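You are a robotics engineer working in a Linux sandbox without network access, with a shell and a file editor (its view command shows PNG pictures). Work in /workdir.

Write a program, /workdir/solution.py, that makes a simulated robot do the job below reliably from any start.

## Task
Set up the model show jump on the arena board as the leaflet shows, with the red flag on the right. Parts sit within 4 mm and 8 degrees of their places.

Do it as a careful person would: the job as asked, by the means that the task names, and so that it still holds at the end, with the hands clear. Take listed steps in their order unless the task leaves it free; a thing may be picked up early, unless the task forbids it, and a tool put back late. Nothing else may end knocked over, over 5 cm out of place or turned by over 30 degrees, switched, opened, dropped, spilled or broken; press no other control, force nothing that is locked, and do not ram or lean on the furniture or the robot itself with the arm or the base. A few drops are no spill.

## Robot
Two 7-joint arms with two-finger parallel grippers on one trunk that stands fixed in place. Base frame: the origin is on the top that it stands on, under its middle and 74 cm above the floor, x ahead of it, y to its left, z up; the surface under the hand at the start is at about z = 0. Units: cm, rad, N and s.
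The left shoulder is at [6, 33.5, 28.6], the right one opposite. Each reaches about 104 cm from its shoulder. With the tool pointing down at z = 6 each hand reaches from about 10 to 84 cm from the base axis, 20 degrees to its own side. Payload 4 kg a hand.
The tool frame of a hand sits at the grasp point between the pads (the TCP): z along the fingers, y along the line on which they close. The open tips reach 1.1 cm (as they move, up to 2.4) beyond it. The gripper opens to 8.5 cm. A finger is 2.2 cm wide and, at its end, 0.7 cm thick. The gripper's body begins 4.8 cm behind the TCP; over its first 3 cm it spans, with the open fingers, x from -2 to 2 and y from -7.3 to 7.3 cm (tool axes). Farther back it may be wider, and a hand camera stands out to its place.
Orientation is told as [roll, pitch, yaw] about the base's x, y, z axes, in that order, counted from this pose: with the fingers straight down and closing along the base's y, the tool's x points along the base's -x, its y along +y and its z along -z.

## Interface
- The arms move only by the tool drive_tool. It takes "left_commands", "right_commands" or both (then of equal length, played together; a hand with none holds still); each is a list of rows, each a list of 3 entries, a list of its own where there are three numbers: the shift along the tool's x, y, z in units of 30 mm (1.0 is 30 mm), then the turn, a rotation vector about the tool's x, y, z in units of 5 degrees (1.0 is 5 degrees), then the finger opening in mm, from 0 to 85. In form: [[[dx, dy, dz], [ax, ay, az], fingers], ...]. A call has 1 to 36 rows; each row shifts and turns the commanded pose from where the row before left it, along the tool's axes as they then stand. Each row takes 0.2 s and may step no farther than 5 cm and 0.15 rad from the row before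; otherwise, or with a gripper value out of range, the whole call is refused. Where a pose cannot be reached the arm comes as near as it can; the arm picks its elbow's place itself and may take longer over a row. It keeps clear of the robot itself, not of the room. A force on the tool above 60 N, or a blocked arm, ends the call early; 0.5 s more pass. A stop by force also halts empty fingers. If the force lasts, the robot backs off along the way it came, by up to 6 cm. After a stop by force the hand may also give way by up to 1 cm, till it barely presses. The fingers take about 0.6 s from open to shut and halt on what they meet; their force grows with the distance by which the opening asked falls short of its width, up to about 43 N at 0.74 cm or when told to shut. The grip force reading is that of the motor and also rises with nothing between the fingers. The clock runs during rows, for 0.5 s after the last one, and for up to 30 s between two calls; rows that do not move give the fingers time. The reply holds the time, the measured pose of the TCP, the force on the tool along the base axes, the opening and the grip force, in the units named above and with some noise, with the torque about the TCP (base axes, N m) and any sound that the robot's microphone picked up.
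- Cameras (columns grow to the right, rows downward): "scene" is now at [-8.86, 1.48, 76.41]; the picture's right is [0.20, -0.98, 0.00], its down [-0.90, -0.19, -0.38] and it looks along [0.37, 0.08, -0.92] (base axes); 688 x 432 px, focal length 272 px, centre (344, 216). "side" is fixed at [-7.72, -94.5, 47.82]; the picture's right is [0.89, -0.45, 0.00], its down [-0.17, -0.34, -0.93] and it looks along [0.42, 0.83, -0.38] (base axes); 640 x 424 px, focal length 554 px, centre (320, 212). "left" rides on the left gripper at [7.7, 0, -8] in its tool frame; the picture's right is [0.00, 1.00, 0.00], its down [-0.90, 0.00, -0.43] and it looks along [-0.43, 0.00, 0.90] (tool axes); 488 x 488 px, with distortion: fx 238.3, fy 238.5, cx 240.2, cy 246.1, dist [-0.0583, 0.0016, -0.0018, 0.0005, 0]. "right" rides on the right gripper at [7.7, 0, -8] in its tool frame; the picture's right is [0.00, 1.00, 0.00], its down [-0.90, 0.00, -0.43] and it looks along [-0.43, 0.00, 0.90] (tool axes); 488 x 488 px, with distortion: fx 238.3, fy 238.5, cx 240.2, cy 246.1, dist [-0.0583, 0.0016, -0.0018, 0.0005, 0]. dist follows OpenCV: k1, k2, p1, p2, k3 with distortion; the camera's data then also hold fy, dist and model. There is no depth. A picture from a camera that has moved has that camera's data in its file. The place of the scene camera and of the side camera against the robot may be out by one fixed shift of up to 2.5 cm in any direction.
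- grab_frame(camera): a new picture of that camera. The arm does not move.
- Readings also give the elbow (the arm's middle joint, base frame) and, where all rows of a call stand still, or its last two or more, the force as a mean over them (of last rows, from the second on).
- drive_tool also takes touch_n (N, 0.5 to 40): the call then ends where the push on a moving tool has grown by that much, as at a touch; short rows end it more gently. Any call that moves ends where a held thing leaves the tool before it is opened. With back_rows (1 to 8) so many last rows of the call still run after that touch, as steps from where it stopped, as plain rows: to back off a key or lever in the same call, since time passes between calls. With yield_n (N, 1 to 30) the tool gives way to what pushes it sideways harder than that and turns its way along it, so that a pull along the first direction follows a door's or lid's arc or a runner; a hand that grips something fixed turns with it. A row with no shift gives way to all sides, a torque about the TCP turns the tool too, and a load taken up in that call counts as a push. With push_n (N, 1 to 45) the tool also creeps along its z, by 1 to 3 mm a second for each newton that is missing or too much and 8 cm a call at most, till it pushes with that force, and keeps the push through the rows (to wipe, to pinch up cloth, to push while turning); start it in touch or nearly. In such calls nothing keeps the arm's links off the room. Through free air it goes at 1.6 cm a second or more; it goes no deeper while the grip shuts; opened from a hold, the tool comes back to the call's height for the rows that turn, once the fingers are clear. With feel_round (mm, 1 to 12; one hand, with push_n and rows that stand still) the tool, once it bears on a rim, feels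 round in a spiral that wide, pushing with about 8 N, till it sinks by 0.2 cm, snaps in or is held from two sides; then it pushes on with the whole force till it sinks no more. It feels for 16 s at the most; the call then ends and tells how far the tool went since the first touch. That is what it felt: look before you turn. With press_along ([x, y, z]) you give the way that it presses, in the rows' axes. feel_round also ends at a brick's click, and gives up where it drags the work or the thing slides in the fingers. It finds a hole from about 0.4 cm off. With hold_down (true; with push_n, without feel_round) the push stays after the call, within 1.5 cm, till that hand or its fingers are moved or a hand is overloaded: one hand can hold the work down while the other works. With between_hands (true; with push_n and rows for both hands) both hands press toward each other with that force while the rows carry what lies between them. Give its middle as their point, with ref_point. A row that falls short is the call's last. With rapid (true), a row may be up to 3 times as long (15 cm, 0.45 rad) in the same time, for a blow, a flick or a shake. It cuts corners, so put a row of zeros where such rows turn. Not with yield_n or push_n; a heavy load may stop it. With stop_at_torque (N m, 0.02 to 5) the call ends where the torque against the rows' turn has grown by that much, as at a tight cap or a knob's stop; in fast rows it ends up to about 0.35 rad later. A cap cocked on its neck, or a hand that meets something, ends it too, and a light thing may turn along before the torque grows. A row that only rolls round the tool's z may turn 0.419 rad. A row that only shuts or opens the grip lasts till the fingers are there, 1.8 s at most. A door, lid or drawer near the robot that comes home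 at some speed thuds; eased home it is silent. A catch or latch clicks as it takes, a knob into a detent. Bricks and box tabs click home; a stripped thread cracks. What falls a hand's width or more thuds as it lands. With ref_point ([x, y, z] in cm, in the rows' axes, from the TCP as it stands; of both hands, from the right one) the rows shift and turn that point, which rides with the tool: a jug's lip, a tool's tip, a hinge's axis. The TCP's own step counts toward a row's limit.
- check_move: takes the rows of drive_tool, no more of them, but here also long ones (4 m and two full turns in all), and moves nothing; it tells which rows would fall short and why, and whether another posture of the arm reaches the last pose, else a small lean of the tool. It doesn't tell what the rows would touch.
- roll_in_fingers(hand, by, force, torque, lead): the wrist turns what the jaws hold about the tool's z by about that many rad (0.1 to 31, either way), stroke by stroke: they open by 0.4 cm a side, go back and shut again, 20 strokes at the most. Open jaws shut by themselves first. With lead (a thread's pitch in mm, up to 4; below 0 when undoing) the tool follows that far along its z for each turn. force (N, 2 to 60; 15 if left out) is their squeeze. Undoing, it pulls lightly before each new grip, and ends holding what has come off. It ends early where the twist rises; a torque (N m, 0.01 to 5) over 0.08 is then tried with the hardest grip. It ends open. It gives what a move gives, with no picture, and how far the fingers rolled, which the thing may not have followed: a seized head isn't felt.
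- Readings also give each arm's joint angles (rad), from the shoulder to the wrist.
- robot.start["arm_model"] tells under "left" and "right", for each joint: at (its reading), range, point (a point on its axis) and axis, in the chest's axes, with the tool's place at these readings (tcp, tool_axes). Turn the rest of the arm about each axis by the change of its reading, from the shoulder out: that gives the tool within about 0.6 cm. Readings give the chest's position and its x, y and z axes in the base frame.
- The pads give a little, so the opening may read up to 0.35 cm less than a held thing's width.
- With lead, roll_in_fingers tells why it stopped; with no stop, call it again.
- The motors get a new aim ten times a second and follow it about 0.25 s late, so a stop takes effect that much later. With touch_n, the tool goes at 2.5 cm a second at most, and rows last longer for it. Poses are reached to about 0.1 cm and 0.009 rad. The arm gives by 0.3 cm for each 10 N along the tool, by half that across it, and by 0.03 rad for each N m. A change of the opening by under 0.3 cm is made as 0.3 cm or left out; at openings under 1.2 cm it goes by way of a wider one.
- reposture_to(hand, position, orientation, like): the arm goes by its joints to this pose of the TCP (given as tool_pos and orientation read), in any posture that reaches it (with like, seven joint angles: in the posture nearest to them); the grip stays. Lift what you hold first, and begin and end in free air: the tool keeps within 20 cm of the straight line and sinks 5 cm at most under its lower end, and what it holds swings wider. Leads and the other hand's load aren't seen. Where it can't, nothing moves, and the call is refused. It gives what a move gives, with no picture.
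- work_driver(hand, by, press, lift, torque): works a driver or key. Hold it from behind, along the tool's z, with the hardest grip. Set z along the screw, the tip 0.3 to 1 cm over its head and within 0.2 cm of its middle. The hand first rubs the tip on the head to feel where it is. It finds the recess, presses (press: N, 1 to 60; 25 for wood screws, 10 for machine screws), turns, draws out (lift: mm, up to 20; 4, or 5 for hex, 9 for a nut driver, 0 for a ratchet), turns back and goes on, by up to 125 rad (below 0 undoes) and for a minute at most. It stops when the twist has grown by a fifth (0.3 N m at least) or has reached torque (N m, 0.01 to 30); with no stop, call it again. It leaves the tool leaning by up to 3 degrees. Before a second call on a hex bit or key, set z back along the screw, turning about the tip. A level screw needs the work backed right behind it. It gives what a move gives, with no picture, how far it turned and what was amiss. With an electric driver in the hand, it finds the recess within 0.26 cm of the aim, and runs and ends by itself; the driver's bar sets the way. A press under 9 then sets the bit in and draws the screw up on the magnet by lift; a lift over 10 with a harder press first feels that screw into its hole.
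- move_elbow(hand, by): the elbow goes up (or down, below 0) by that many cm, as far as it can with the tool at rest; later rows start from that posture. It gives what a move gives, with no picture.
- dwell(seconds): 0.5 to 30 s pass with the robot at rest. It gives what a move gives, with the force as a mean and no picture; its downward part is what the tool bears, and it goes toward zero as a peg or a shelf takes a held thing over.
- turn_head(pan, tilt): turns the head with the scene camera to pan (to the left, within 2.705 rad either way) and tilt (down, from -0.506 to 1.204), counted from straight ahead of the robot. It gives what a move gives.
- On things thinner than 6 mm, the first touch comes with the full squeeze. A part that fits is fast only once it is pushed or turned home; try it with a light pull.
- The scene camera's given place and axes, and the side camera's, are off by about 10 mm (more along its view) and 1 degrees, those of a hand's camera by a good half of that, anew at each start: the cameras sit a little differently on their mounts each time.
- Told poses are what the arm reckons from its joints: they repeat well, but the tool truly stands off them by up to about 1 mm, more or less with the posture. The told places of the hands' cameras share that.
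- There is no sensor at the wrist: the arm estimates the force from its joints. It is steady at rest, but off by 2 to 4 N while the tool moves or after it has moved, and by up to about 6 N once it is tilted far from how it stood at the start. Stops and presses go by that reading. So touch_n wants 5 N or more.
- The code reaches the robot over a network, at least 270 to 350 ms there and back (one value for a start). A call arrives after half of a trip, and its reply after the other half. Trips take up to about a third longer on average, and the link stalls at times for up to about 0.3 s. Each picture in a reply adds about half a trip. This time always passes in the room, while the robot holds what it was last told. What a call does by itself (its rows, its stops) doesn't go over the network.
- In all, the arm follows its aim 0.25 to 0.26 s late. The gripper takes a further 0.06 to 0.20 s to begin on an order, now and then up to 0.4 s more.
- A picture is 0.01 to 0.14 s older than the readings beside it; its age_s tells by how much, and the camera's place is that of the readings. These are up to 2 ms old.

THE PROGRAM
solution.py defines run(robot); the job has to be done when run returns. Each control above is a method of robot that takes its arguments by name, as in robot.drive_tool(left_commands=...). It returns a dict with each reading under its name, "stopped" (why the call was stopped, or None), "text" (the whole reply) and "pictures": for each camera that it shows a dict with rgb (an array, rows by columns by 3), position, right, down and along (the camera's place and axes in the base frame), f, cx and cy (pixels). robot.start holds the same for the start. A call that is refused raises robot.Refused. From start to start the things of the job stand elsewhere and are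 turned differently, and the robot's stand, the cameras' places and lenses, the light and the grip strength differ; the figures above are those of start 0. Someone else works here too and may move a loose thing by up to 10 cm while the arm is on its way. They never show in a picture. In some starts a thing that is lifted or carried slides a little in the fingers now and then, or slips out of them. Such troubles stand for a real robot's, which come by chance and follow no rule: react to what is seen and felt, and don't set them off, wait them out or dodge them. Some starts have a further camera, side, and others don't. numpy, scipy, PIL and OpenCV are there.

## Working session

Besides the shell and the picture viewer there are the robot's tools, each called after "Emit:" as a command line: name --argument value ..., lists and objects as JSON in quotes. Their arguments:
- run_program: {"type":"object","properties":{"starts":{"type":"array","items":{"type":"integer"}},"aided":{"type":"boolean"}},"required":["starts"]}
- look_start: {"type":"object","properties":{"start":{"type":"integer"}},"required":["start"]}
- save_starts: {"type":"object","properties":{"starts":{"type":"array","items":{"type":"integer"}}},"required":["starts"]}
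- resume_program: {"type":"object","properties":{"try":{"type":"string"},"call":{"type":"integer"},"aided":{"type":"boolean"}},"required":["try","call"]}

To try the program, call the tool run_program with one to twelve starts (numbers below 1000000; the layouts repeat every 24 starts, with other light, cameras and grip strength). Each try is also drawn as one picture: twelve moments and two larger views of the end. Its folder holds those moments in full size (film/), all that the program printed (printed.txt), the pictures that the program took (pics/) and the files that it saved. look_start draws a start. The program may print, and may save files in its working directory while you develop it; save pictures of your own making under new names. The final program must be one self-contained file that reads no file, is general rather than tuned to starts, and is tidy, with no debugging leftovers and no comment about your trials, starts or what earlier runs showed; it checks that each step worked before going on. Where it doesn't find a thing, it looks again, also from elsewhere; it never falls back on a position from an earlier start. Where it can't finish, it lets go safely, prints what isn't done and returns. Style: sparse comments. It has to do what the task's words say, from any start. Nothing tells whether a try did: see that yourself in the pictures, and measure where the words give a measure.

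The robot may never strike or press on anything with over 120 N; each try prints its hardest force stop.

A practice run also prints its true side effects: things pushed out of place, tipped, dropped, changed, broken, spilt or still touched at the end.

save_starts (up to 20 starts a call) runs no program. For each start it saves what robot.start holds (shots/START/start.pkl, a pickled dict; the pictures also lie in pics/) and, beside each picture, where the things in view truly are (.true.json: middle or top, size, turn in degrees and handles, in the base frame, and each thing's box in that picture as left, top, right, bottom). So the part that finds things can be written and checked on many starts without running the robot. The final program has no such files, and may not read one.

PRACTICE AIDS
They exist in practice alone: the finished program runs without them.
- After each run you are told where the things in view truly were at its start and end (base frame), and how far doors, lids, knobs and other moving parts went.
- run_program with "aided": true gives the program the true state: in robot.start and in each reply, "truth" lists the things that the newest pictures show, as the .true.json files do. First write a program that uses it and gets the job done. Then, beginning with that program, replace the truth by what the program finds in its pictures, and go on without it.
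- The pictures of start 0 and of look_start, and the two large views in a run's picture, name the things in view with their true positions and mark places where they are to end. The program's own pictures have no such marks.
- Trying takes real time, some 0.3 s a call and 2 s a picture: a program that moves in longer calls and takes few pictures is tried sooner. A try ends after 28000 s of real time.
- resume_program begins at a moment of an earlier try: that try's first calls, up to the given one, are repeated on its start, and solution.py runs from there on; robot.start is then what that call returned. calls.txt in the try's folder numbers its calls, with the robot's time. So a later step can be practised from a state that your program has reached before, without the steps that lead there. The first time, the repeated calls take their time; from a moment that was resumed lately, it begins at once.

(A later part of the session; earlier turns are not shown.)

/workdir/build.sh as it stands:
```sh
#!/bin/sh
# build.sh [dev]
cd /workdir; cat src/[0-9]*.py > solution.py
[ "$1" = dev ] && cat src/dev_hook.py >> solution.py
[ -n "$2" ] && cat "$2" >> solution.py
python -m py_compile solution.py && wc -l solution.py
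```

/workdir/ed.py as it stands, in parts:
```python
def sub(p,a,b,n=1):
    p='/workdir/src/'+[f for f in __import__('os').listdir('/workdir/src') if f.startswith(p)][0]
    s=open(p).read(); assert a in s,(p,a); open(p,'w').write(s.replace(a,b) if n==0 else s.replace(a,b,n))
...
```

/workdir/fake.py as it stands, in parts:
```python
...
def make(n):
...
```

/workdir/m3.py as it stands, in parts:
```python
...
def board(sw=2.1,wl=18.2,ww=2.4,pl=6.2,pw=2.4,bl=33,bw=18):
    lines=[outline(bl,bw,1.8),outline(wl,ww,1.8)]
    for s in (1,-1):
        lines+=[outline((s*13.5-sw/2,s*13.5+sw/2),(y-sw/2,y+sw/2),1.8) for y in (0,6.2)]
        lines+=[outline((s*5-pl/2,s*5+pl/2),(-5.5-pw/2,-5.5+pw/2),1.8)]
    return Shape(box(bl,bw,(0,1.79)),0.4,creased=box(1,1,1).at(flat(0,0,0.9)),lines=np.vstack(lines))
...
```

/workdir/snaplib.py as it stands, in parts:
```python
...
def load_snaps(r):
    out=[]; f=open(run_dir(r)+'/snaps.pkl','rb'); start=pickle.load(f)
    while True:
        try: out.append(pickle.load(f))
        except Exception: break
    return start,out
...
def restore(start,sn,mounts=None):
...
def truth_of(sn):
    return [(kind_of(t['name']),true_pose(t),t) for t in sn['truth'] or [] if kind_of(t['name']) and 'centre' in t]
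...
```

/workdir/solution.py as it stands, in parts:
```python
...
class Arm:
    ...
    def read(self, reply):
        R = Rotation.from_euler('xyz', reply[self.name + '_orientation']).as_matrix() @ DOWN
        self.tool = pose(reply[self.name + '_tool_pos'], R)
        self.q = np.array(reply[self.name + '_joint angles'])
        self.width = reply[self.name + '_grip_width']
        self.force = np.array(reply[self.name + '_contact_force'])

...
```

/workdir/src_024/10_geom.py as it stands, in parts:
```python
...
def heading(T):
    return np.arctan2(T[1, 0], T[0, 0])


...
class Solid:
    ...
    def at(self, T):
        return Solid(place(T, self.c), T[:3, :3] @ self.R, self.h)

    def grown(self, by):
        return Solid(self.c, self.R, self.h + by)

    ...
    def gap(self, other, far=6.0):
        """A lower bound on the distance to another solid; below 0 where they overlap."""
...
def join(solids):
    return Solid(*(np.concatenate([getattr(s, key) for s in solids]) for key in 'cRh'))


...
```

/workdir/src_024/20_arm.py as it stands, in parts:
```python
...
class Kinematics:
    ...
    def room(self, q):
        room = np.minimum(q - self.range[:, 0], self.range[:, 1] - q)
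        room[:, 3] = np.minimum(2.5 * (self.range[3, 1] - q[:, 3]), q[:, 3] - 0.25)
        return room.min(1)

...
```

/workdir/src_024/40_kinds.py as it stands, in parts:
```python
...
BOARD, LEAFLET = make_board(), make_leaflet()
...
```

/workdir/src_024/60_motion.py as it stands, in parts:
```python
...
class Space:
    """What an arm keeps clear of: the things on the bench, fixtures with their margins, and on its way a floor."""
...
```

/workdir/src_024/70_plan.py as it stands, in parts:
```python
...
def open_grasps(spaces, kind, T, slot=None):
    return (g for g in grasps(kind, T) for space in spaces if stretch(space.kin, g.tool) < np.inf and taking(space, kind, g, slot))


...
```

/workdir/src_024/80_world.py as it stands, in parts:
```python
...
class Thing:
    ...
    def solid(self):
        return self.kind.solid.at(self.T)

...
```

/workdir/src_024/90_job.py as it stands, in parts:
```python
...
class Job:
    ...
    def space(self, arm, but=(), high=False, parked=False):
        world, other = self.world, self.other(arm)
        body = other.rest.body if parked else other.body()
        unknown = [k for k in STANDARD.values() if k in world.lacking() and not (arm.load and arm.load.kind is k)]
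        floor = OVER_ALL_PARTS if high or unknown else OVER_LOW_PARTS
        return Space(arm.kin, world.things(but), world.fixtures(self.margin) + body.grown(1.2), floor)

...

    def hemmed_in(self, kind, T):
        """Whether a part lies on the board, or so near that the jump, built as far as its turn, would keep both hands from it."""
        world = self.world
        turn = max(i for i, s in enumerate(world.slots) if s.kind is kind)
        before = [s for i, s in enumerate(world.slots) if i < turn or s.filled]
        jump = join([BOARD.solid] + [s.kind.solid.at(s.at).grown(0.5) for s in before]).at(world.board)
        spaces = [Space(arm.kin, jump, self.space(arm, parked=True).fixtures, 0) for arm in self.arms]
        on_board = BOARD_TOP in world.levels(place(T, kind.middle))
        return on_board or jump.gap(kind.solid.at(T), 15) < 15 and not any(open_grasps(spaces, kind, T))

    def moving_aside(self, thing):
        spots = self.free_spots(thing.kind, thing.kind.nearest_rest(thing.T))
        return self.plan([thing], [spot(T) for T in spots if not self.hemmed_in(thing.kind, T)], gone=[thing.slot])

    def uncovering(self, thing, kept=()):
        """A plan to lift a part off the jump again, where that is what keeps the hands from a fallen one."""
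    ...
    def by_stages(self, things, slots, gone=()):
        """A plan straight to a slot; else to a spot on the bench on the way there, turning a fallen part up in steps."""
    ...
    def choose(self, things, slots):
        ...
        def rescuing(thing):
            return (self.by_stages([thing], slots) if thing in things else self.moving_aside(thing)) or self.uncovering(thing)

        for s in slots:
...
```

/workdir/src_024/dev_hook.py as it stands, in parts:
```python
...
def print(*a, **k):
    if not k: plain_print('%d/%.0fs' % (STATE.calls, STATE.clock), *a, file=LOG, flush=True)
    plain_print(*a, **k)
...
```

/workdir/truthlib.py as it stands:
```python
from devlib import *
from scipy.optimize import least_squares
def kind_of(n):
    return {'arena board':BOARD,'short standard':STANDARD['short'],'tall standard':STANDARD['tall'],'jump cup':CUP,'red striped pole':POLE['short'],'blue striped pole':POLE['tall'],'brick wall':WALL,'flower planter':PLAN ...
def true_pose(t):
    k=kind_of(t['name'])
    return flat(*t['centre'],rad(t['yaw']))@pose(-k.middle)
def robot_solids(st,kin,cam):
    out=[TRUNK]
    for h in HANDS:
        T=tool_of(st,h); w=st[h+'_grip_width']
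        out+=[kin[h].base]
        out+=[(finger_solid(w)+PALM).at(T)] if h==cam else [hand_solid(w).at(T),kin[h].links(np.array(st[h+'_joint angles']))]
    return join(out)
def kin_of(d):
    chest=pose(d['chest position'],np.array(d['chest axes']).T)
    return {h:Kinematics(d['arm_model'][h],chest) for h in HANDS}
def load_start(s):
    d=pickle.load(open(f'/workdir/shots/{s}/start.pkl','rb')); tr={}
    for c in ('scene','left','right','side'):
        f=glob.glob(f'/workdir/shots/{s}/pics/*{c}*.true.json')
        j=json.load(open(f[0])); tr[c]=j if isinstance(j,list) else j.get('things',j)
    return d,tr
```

```bash
cd /workdir && python - <<'EOF'
import ast,re,collections
s=open('solution.py').read(); t=ast.parse(s)
names=[]
for n in ast.walk(t):
    if isinstance(n,(ast.FunctionDef,ast.ClassDef)): names.append(n.name)
for n in t.body:
    if isinstance(n,ast.Assign):
        for x in n.targets:
            names+=[m.id for m in ast.walk(x) if isinstance(m,ast.Name)]
    if isinstance(n,(ast.Import,ast.ImportFrom)): names+=[(a.asname or a.name) for a in n.names]
print('unused:',[n for n in set(names) if len(re.findall(r'\b'+re.escape(n)+r'\b',s))<2 and not n.startswith('__')])
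EOF
grep -n "#" solution.py | cut -c1-150
```

```text
unused: ['run']
35:# ---------------------------------------------------------------- geometry
191:# ---------------------------------------------------------------- the robot's shape and reach
312:# ---------------------------------------------------------------- pictures and edge fitting
534:# ---------------------------------------------------------------- the things of the job
693:# ---------------------------------------------------------------- spotting things by colour and shape
1061:# ---------------------------------------------------------------- things that have fallen and may lie anyhow
1136:# ---------------------------------------------------------------- moving an arm
1335:# ---------------------------------------------------------------- choosing a grasp
1499:# ---------------------------------------------------------------- what is known of the bench
1692:        if any(kind in STANDARD.values() for kind in self.lacking()):  # in the rack, one can hide behind another
1844:# ---------------------------------------------------------------- the job
1846:WIDE_MARGIN, MARGIN, TIGHT_MARGIN = 5.0, 1.2, 0.4  # kept from the leaflet and the house wall
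1879:    # ---- getting about and looking
1966:    # ---- finding things
2105:    # ---- bringing a part to its place
```

```bash
cd /workdir && export OMP_NUM_THREADS=1 && cat > e4.py <<'EOF'
from snaplib import *
start,sns=load_snaps('/workdir/runs/044_start1504')
last=None
for i,s in enumerate(sns):
    est=[(T[:3,3].round(1),round(np.degrees(heading(T))),round(e,2),d) for k,T,e,d in s['loose'] if k=='white flag']
    tr=[(np.round(T[:3,3],1),round(np.degrees(heading(T)))) for k,T,t in truth_of(s) if k.name=='white flag']
    key=str(est)
    if key!=last: print(i,s['call'],len(s['filled']),est,tr)
    last=key
EOF
python e4.py | cut -c1-170; grep " choose " runs/044_start1504/log.txt | cut -c1-170 | sed -n 1,34p
```

```text
0 1 0 [] [(array([ 43. , -11.1,   0. ]), -80)]
10 41 0 [(array([ 43.1, -11. ,   0. ]), -80, np.float64(0.16), False)] [(array([ 43. , -11.1,   0. ]), -80)]
65 198 8 [(array([ 43. , -11.2,   0. ]), -79, np.float64(0.16), False)] [(array([ 43. , -11.1,   0. ]), -80)]
77 233 8 [(array([ 43. , -11.2,   0. ]), -81, np.float64(0.15), False)] [(array([ 43. , -11.1,   0. ]), -80)]
83 253 7 [(array([ 43. , -11.2,   0. ]), -80, np.float64(0.15), False)] [(array([ 43. , -11.1,   0. ]), -80)]
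92 281 7 [(array([ 43. , -11.2,   0. ]), -79, np.float64(0.18), False)] [(array([ 43. , -11.1,   0. ]), -80)]
103 316 5 [(array([ 43. , -11.2,   0. ]), -79, 0.3, False)] [(array([ 43. , -11.1,   0. ]), -80)]
104 320 5 [(array([ 42.9, -11.2,   0. ]), -80, np.float64(0.09), False)] [(array([ 43. , -11.1,   0. ]), -80)]
105 323 5 [] [(array([ 43.1, -22. ,   3.9]), -180)]
106 328 5 [(array([ 43., -22.,   0.]), 180, 0.5, False)] [(array([ 43.1, -22.1,   0. ]), -180)]
107 330 5 [(array([ 42.9, -22.1,   0. ]), -180, np.float64(0.09), False)] [(array([ 43.1, -22.1,   0. ]), -180)]
138 420 10 [(array([ 43.1, -22. ,   0. ]), -180, np.float64(0.13), False)] [(array([ 43.1, -22.1,   0. ]), -180)]
167 505 14 [(array([ 43.1, -22. ,   0. ]), -180, 0.3, False)] [(array([ 43.1, -22.1,   0. ]), -180)]
168 509 14 [(array([ 43. , -22.1,   0. ]), 180, np.float64(0.11), False)] [(array([ 43.1, -22.1,   0. ]), 180)]
169 512 14 [] [(array([37.4, 15.2, 19.8]), 90)]
39/100s choose ('wall', '[ 24.6  -47.61   0.  ] y-64.0 t0.0', 'right', 'w', 2.2, '[ 24.73 -47.88   4.86] y-64.0 t12.0', 'the wall', 'cost 1.2') (0.5s)
41/126s choose ('wall', '[ 24.55 -47.55   0.  ] y-62.8 t0.0', 'right', 'w', 2.2, '[ 24.7  -47.83   4.86] y-62.8 t12.0', 'the wall', 'cost 0.4') (0.4s)
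56/160s choose ('planter', '[ 48.5  -18.89   0.  ] y-99.1 t0.0', 'right', 'w', 6.0, '[ 48.5  -18.89   2.68] y-9.1 t0.0', 'the right planter', 'cost 0.4') (0.4s)
58/165s choose ('planter', '[ 48.32 -18.87   0.  ] y-98.9 t0.0', 'right', 'w', 6.0, '[ 48.32 -18.87   2.68] y-8.9 t0.0', 'the right planter', 'cost -0.4') (0.4s)
79/221s choose ('planter', '[ 16.9  -12.99   0.  ] y-160.4 t0.0', 'left', 'w', 6.0, '[ 16.9  -12.99   2.68] y-70.4 t0.0', 'the left planter', 'cost 2.3') (0.8s)
82/237s choose ('planter', '[ 16.85 -12.97   0.  ] y-160.4 t0.1', 'left', 'w', 6.0, '[ 16.85 -12.97   2.68] y-70.4 t0.0', 'the left planter', 'cost 0.8') (0.4s)
103/291s choose ('short standard', '[46.98 24.19  0.48] y91.1 t0.1', 'left', 'w', 1.4, '[46.99 24.17 12.09] y-88.9 t0.1', 'the left short standard', 'cost 0.3') (0.6s)
105/298s choose ('short standard', '[46.87 24.08  0.49] y91.8 t0.2', 'left', 'w', 1.4, '[46.88 24.05 12.1 ] y-88.2 t0.1', 'the left short standard', 'cost -0.5') (0.6s)
124/337s choose ('short standard', '[46.75 35.49  0.48] y1.8 t0.0', 'left', 'w', 1.4, '[46.75 35.49 12.09] y91.8 t0.0', 'the right short standard', 'cost 0.6') (0.5s)
127/348s choose ('short standard', '[46.45 35.15  0.5 ] y2.1 t0.0', 'left', 'w', 1.4, '[46.45 35.16 12.12] y92.1 t0.0', 'the right short standard', 'cost -0.2') (0.4s)
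143/385s choose ('tall standard', '[46.66 29.58  0.59] y-177.9 t0.1', 'left', 'w', 1.4, '[46.68 29.57 16.2 ] y-87.9 t0.1', 'the left tall standard', 'cost 0.2') (0.6s)
145/390s choose ('tall standard', '[46.63 29.58  0.6 ] y-178.0 t0.1', 'left', 'w', 1.4, '[46.64 29.56 16.21] y-88.0 t0.0', 'the left tall standard', 'cost -0.5') (0.6s)
160/422s choose ('tall standard', '[46.26 40.96  0.53] y92.0 t0.1', 'left', 'w', 1.4, '[46.26 40.95 16.14] y-88.0 t0.0', 'the right tall standard', 'cost 0.7') (0.5s)
162/426s choose ('tall standard', '[46.22 40.79  0.51] y92.2 t0.1', 'left', 'w', 1.4, '[46.21 40.76 16.13] y-87.8 t0.0', 'the right tall standard', 'cost -0.0') (0.4s)
177/460s choose ('cup', '[ 19.59 -18.87   0.  ] y-60.7 t0.0', 'left', 'w', 4.29, '[ 20.1  -19.79   2.45] y-150.7 t0.0', 'the cup on the right short standard', 'cost 0.3')
179/464s choose ('cup', '[ 19.51 -18.83   0.  ] y-60.9 t0.1', 'left', 'w', 4.29, '[ 20.02 -19.75   2.45] y-150.9 t0.0', 'the cup on the right short standard', 'cost -0.5'
194/500s choose ('cup', '[43.95 -4.84  0.  ] y-55.7 t0.0', 'left', 'w', 4.29, '[44.55 -5.71  2.45] y34.3 t0.0', 'the cup on the right tall standard', 'cost 0.3') (0.4s)
196/504s choose ('cup', '[ 31.1  -11.54   8.1 ] y89.8 t0.0', 'left', 'w', 4.29, '[ 31.1  -10.49  10.55] y-0.2 t0.0', 'STAGE', 'cost 0.9') (10.5s)
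212/553s choose ('cup', '[  9.28 -10.72   0.  ] y44.5 t0.0', 'left', 'w', 4.29, '[10.03 -9.98  2.45] y-45.5 t0.0', 'the cup on the right short standard', 'cost 0.3') (0.5
214/558s choose ('cup', '[  9.3  -10.72   0.  ] y44.8 t0.0', 'left', 'w', 4.29, '[10.05 -9.98  2.45] y-45.2 t0.0', 'the cup on the right short standard', 'cost -0.5') (0.
229/590s choose ('cup', '[44.02 -4.99  0.  ] y-55.3 t0.1', 'left', 'w', 4.29, '[44.62 -5.86  2.45] y34.7 t0.0', 'the cup on the right tall standard', 'cost 0.3') (0.5s)
231/595s choose ('cup', '[ 31.08 -11.58   8.1 ] y89.7 t0.0', 'left', 'w', 4.29, '[ 31.08 -10.52  10.55] y-0.3 t0.0', 'STAGE', 'cost 0.9') (10.8s)
247/646s choose ('cup', '[44.03 -4.99  0.  ] y-55.3 t0.1', 'left', 'w', 4.29, '[44.63 -5.86  2.45] y34.7 t0.0', 'the cup on the right short standard', 'cost 0.2') (0.5s)
249/650s choose ('cup', '[44.01 -5.    0.  ] y-55.2 t0.1', 'left', 'w', 4.29, '[44.62 -5.86  2.45] y34.8 t0.0', 'the cup on the right short standard', 'cost -0.5') (0.6s)
265/689s choose ('cup', '[ 31.09 -11.53   8.1 ] y89.8 t0.0', 'left', 'w', 4.29, '[ 31.09 -10.47  10.55] y179.8 t0.0', 'STAGE', 'cost 0.2') (9.5s)
281/738s choose ('tall standard', '[ 37.27 -11.55   0.6 ] y-90.3 t0.0', 'left', 'w', 1.4, '[ 37.27 -11.55  16.21] y-0.3 t0.0', 'STAGE', 'cost 0.4') (10.5s)
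297/785s choose ('short standard', '[ 31.06 -11.48   0.6 ] y-90.3 t0.0', 'left', 'w', 1.4, '[ 31.06 -11.48  12.21] y89.7 t0.0', 'STAGE', 'cost 0.3') (9.4s)
314/836s choose ('white flag', '[ 42.96 -11.22   0.  ] y-79.3 t0.0', 'left', 'w', 2.09, '[ 41.9  -11.42   2.83] y10.7 t37.0', 'STAGE', 'cost 2.6') (2.9s)
316/844s choose ('white flag', '[ 42.92 -11.15   0.  ] y-79.8 t0.1', 'left', 'w', 2.09, '[ 41.86 -11.35   2.83] y10.2 t37.0', 'STAGE', 'cost 1.8') (2.6s)
328/878s choose ('short standard', '[13.98  6.04  0.01] y45.4 t0.1', 'left', 'w', 1.4, '[13.97  6.03 11.62] y-134.6 t0.0', 'the right short standard', 'cost 0.3') (0.2s)
330/883s choose ('short standard', '[14.    6.02  0.01] y45.6 t0.2', 'left', 'w', 1.4, '[13.99  5.99 11.63] y-134.4 t0.1', 'the right short standard', 'cost -0.5') (0.2s)
345/914s choose ('tall standard', '[46.01 10.04  0.07] y1.9 t0.1', 'left', 'w', 1.4, '[46.04 10.04 15.68] y-88.1 t0.1', 'the right tall standard', 'cost 0.4') (0.2s)
347/917s choose ('tall standard', '[45.95  9.97  0.1 ] y1.1 t0.0', 'left', 'w', 1.4, '[45.95  9.96 15.71] y-88.9 t0.0', 'the right tall standard', 'cost -0.3') (0.2s)
362/948s choose ('cup', '[  9.36 -10.8    0.  ] y45.5 t0.0', 'left', 'w', 4.29, '[ 10.1  -10.05   2.45] y-44.5 t0.0', 'the cup on the right short standard', 'cost 0.3') (
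```

```bash
cd /workdir && export OMP_NUM_THREADS=1 && cat > e5.py <<'EOF'
from fake import *
def count(job,kind,T,room):
    world=job.world
    turn = max(i for i, s in enumerate(world.slots) if s.kind is kind)
    before = [s for i, s in enumerate(world.slots) if i < turn or s.filled]
    jump = join([BOARD.solid] + [s.kind.solid.at(s.at).grown(room) for s in before]).at(world.board)
    if jump.gap(kind.solid.at(T), 15) >= 15: return None
    spaces = [Space(arm.kin, jump, job.space(arm, parked=True).fixtures, 0) for arm in job.arms]
    g=list(itertools.islice(open_grasps(spaces, kind, T),30))
    return len(g), round(min([x.cost for x in g],default=9),1)
for n in map(int,sys.argv[1:]):
    f,job=make(n); out=[]
    for t in job.world.loose:
        c=count(job,t.kind,t.T,0.5)
        if c and c[0]<30: out.append((t.kind.name,c,count(job,t.kind,t.T,1.0),count(job,t.kind,t.T,0.2)))
    print(n,out,flush=True)
EOF
(python e5.py $(seq 0 11) > v/e5a.txt &  python e5.py $(seq 12 23) > v/e5b.txt; wait); cat v/e5a.txt v/e5b.txt | sed 's/np.float64//g'
```

```text
0 []
1 []
2 []
3 []
4 []
5 []
6 [('planter', (24, (1.3)), (20, (1.3)), (28, (1.3)))]
7 []
8 []
9 []
10 []
11 []
12 [('planter', (21, (1.9)), (21, (1.9)), (21, (1.9)))]
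13 [('cup', (14, (0.8)), (12, (0.8)), (14, (0.8))), ('white flag', (26, (0.0)), (26, (0.0)), (26, (0.0)))]
14 []
15 [('white flag', (15, (1.3)), (12, (1.9)), (15, (1.3))), ('red flag', (0, 9), (0, 9), (0, 9))]
16 [('white flag', (10, (2.4)), (3, (3.5)), (12, (2.4)))]
17 []
18 []
19 []
20 []
21 []
22 []
23 [('planter', (29, (1.3)), (29, (1.3)), (29, (1.3)))]
```

```bash
cd /workdir && export OMP_NUM_THREADS=1 && cat > e6.py <<'EOF'
from snaplib import *
start,sns=load_snaps('/workdir/runs/044_start1504')
def count(job,kind,T,room):
    world=job.world
    turn = max(i for i, s in enumerate(world.slots) if s.kind is kind)
    before = [s for i, s in enumerate(world.slots) if i < turn or s.filled]
    jump = join([BOARD.solid] + [s.kind.solid.at(s.at).grown(room) for s in before]).at(world.board)
    spaces = [Space(arm.kin, jump, job.space(arm, parked=True).fixtures, 0) for arm in job.arms]
    g=list(itertools.islice(open_grasps(spaces, kind, T),30))
    return len(g), float(round(min([x.cost for x in g],default=9),1))
for i in (11,40,64,66,72,78,84,93):
    job,arm,v=restore(start,sns[i])
    t=[t for t in job.world.loose if t.kind.name=='white flag'][0]
    print(i,job.world.board[:2,3].round(2),t.T[:2,3].round(2),[count(job,t.kind,t.T,r) for r in (0,0.2,0.5,1.0)])
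job,arm,v=restore(start,sns[11]); t=[t for t in job.world.loose if t.kind.name=='white flag'][0]
for s in job.world.slots: s.T=job.world.board@s.at
p=job.moving_aside(t); print(p and p.cost)
EOF
python e6.py
```

```text
11 [31.03  2.08] [ 43.13 -11.03] [(14, 1.9), (14, 1.9), (10, 2.4), (1, 3.5)]
40 [31.11  1.99] [ 43.13 -11.03] [(14, 1.9), (14, 1.9), (8, 2.4), (1, 3.5)]
64 [31.15  1.96] [ 43.13 -11.03] [(12, 2.4), (12, 2.4), (8, 2.4), (1, 3.5)]
66 [31.17  1.96] [ 42.99 -11.17] [(0, 9.0), (0, 9.0), (0, 9.0), (0, 9.0)]
72 [31.13  1.96] [ 42.99 -11.17] [(2, 3.8), (2, 3.8), (2, 3.8), (0, 9.0)]
78 [31.14  1.92] [ 42.99 -11.17] [(0, 9.0), (0, 9.0), (0, 9.0), (0, 9.0)]
84 [31.11  1.97] [ 42.99 -11.15] [(3, 3.5), (3, 3.5), (3, 3.5), (1, 3.5)]
93 [31.14  1.98] [ 42.96 -11.22] [(0, 9.0), (0, 9.0), (0, 9.0), (0, 9.0)]Traceback (most recent call last):
  File "/workdir/e6.py", line 17, in <module>
    p=job.moving_aside(t); print(p and p.cost)
  File "/workdir/src/90_job.py", line 310, in moving_aside
    spots = self.free_spots(thing.kind, thing.kind.nearest_rest(thing.T))
  File "/workdir/src/90_job.py", line 293, in free_spots
    if solid.gap(around, 5) >= 4.5 and colour_at(self.overview, ground, 'wood').mean() > 0.8:
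                                       ~~~~~~~~~^^^^^^^^^^^^^^^^^^^^^^^^^^^^^^^
  File "/workdir/src/50_spot.py", line 209, in colour_at
    p = place(inv(view.T), points)
                  ^^^^^^
AttributeError: 'NoneType' object has no attribute 'T'
```

```bash
cd /workdir && export OMP_NUM_THREADS=1 && sed -i 's/s.kind.solid.at(s.at).grown(room) for s in before\]).at(world.board)/s.kind.solid.at(s.at).grown(0.5) for s in before]).grown(room).at(world.board)/' e5.py e6.py && sed -i 's/c=count(job,t.kind,t.T,0.5)/c=count(job,t.kind,t.T,0.5)/; s/count(job,t.kind,t.T,1.0),count(job,t.kind,t.T,0.2)/count(job,t.kind,t.T,0.3),count(job,t.kind,t.T,0.0)/' e5.py && sed -i 's/(0,0.2,0.5,1.0)/(-0.3,0,0.3,0.5)/; /^job,arm,v=restore(start,sns\[11\])/,$d' e6.py && python e6.py; (python e5.py $(seq 0 11) > v/e5a.txt &  python e5.py $(seq 12 23) > v/e5b.txt; wait); cat v/e5a.txt v/e5b.txt | sed 's/np.float64//g' | grep -v "\[\]"
```

```text
11 [31.03  2.08] [ 43.13 -11.03] [(14, 1.9), (10, 2.4), (0, 9.0), (0, 9.0)]
40 [31.11  1.99] [ 43.13 -11.03] [(14, 1.9), (8, 2.4), (0, 9.0), (0, 9.0)]
64 [31.15  1.96] [ 43.13 -11.03] [(12, 2.4), (8, 2.4), (0, 9.0), (0, 9.0)]
66 [31.17  1.96] [ 42.99 -11.17] [(14, 1.9), (0, 9.0), (0, 9.0), (0, 9.0)]
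72 [31.13  1.96] [ 42.99 -11.17] [(14, 1.9), (2, 3.8), (0, 9.0), (0, 9.0)]
78 [31.14  1.92] [ 42.99 -11.17] [(12, 2.4), (0, 9.0), (0, 9.0), (0, 9.0)]
84 [31.11  1.97] [ 42.99 -11.15] [(12, 2.4), (3, 3.5), (0, 9.0), (0, 9.0)]
93 [31.14  1.98] [ 42.96 -11.22] [(14, 1.9), (0, 9.0), (0, 9.0), (0, 9.0)]
6 [('planter', (20, (1.3)), (24, (1.3)), (24, (1.3)))]
12 [('planter', (19, (1.9)), (19, (1.9)), (21, (1.9)))]
13 [('cup', (12, (0.8)), (14, (0.8)), (14, (0.8))), ('white flag', (26, (0.0)), (26, (0.0)), (26, (0.0)))]
15 [('white flag', (12, (1.9)), (13, (1.9)), (15, (1.3))), ('red flag', (0, 9), (0, 9), (0, 9))]
16 [('white flag', (0, 9), (0, 9), (10, (2.4)))]
22 [('white flag', (9, (0.6)), (11, (0.6)), (30, (0.6)))]
23 [('planter', (29, (1.3)), (29, (1.3)), (29, (1.3)))]
```

```bash
cd /workdir && export OMP_NUM_THREADS=1 && python - <<'EOF'
from ed import *
sub('90',"""    def hemmed_in(self, kind, T):
        \"\"\"Whether a part lies on the board, or so near that the jump, built as far as its turn, would keep both hands from it.\"\"\"
""","""    def hemmed_in(self, kind, T, spare=0.4):
        \"\"\"Whether a part lies on the board, or the jump, built as far as its turn, would leave no hand that spare room.\"\"\"
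""")
sub('90',"for s in before]).at(world.board)","for s in before]).grown(spare).at(world.board)")
sub('90',"""            return (self.by_stages([thing], slots) if thing in things else self.moving_aside(thing)) or self.uncovering(thing)
""","""            if thing in things:
                return self.by_stages([thing], slots) or self.uncovering(thing)
            return self.moving_aside(thing) or self.hemmed_in(thing.kind, thing.T, -0.3) and self.uncovering(thing)
""")
EOF
grep -n "def first" -A3 src/10_geom.py; grep -n "def grown" -A3 src/10_geom.py; sh fk.sh 2>&1 | cut -c1-200 | grep "STAGE\|FAIL\|Trace\|Error"; grep -c done v/f1.txt v/f2.txt
```

```text
31:def first(options):
32-    return next(filter(None, options), None)
33-
34-
--
106:    def first(self):
107-        return Solid(self.c[:1], self.R[:1], self.h[:1])
108-
109-    def corners(self):
103:    def grown(self, by):
104-        return Solid(self.c, self.R, self.h + by)
105-
106-    def first(self):
2 done sim 509 cpu 16 room 0.11 rest [ 30. -24.] wall:l0 plan:r0 plan:r12 stan:l0 stan:l45(c3.3) stan:l0 stan:l12 cup:l0* cup:l0 cup:l12* cup>STAGE:l24(c6.3)[8s] cup:l37 pole:l0 pole:l0 flag:l0 flag:l
5 done sim 475 cpu 11 room 0.12 rest [  1. -59.] wall:l0 plan:l0 plan:l12 stan:l0 stan:l0 stan:l0 stan:l0 cup:l0 cup:l0 cup:l12 cup:l0 pole:l24 pole:l12 flag:r0* flag>STAGE:r37(c5.1) flag:l0
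14 done sim 501 cpu 17 room 0.10 rest [  1. -59.] wall:l12 plan:l0 plan>STAGE:r24(c4.3)[7s] plan:l0 stan:l0 stan:l0 stan:l0 stan:l12 cup:l0* cup:l0 cup:l12 cup:l12(c4.0)* pole:l12 pole:l12 flag:l0* fl
15 done sim 467 cpu 16 room 0.11 rest [ 30. -24.] flag>STAGE:r37(c3.3) wall:l0 plan:l12 plan:r0* stan:l0 stan:l0 stan:l0 stan:l0 cup:l0 cup:l0 cup:r0 cup:r12 pole:l0 pole:l0 flag:l0 flag:l37(c4.1)
16 done sim 551 cpu 16 room 0.12 rest [  1. -59.] flag>STAGE:l37 wall:r12* plan:r0 plan:l0 stan:l0* stan:l0 stan:l0 stan:l0 cup:l0 cup:l0 cup:r0 cup:r0 pole:r12 pole:l12 flag:r0* flag:r0
18 done sim 524 cpu 29 room 0.09 rest [  1. -59.] wall:l0 plan:r0 plan:r0 stan:l0 stan:l37(c4.9)* stan:l0 stan:l24 cup:l0 cup:l0 cup:r0* cup>STAGE:r12(c4.7)[17s] cup:r24 pole:l12* pole:l0 flag:l0 flag
20 done sim 461 cpu 19 room 0.10 rest [  1. -59.] wall:r0 plan:r0 plan:r0 stan:l0 stan:l12 stan:l0 stan:l12 cup:l0 cup:l0 cup:l12 cup>STAGE:l0(c4.1)[9s] cup:l24 pole:l0 pole:l12 flag:l12 flag:l0
v/f1.txt:12
v/f2.txt:12
```

```bash
cd /workdir && cp -r src src_025 && ./build.sh && md5sum solution.py && grep -c "pickle\|Recorder" solution.py
```

```text
2524 solution.py
3522b563b598aecbc356244e59a18fd8  solution.py
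0
```

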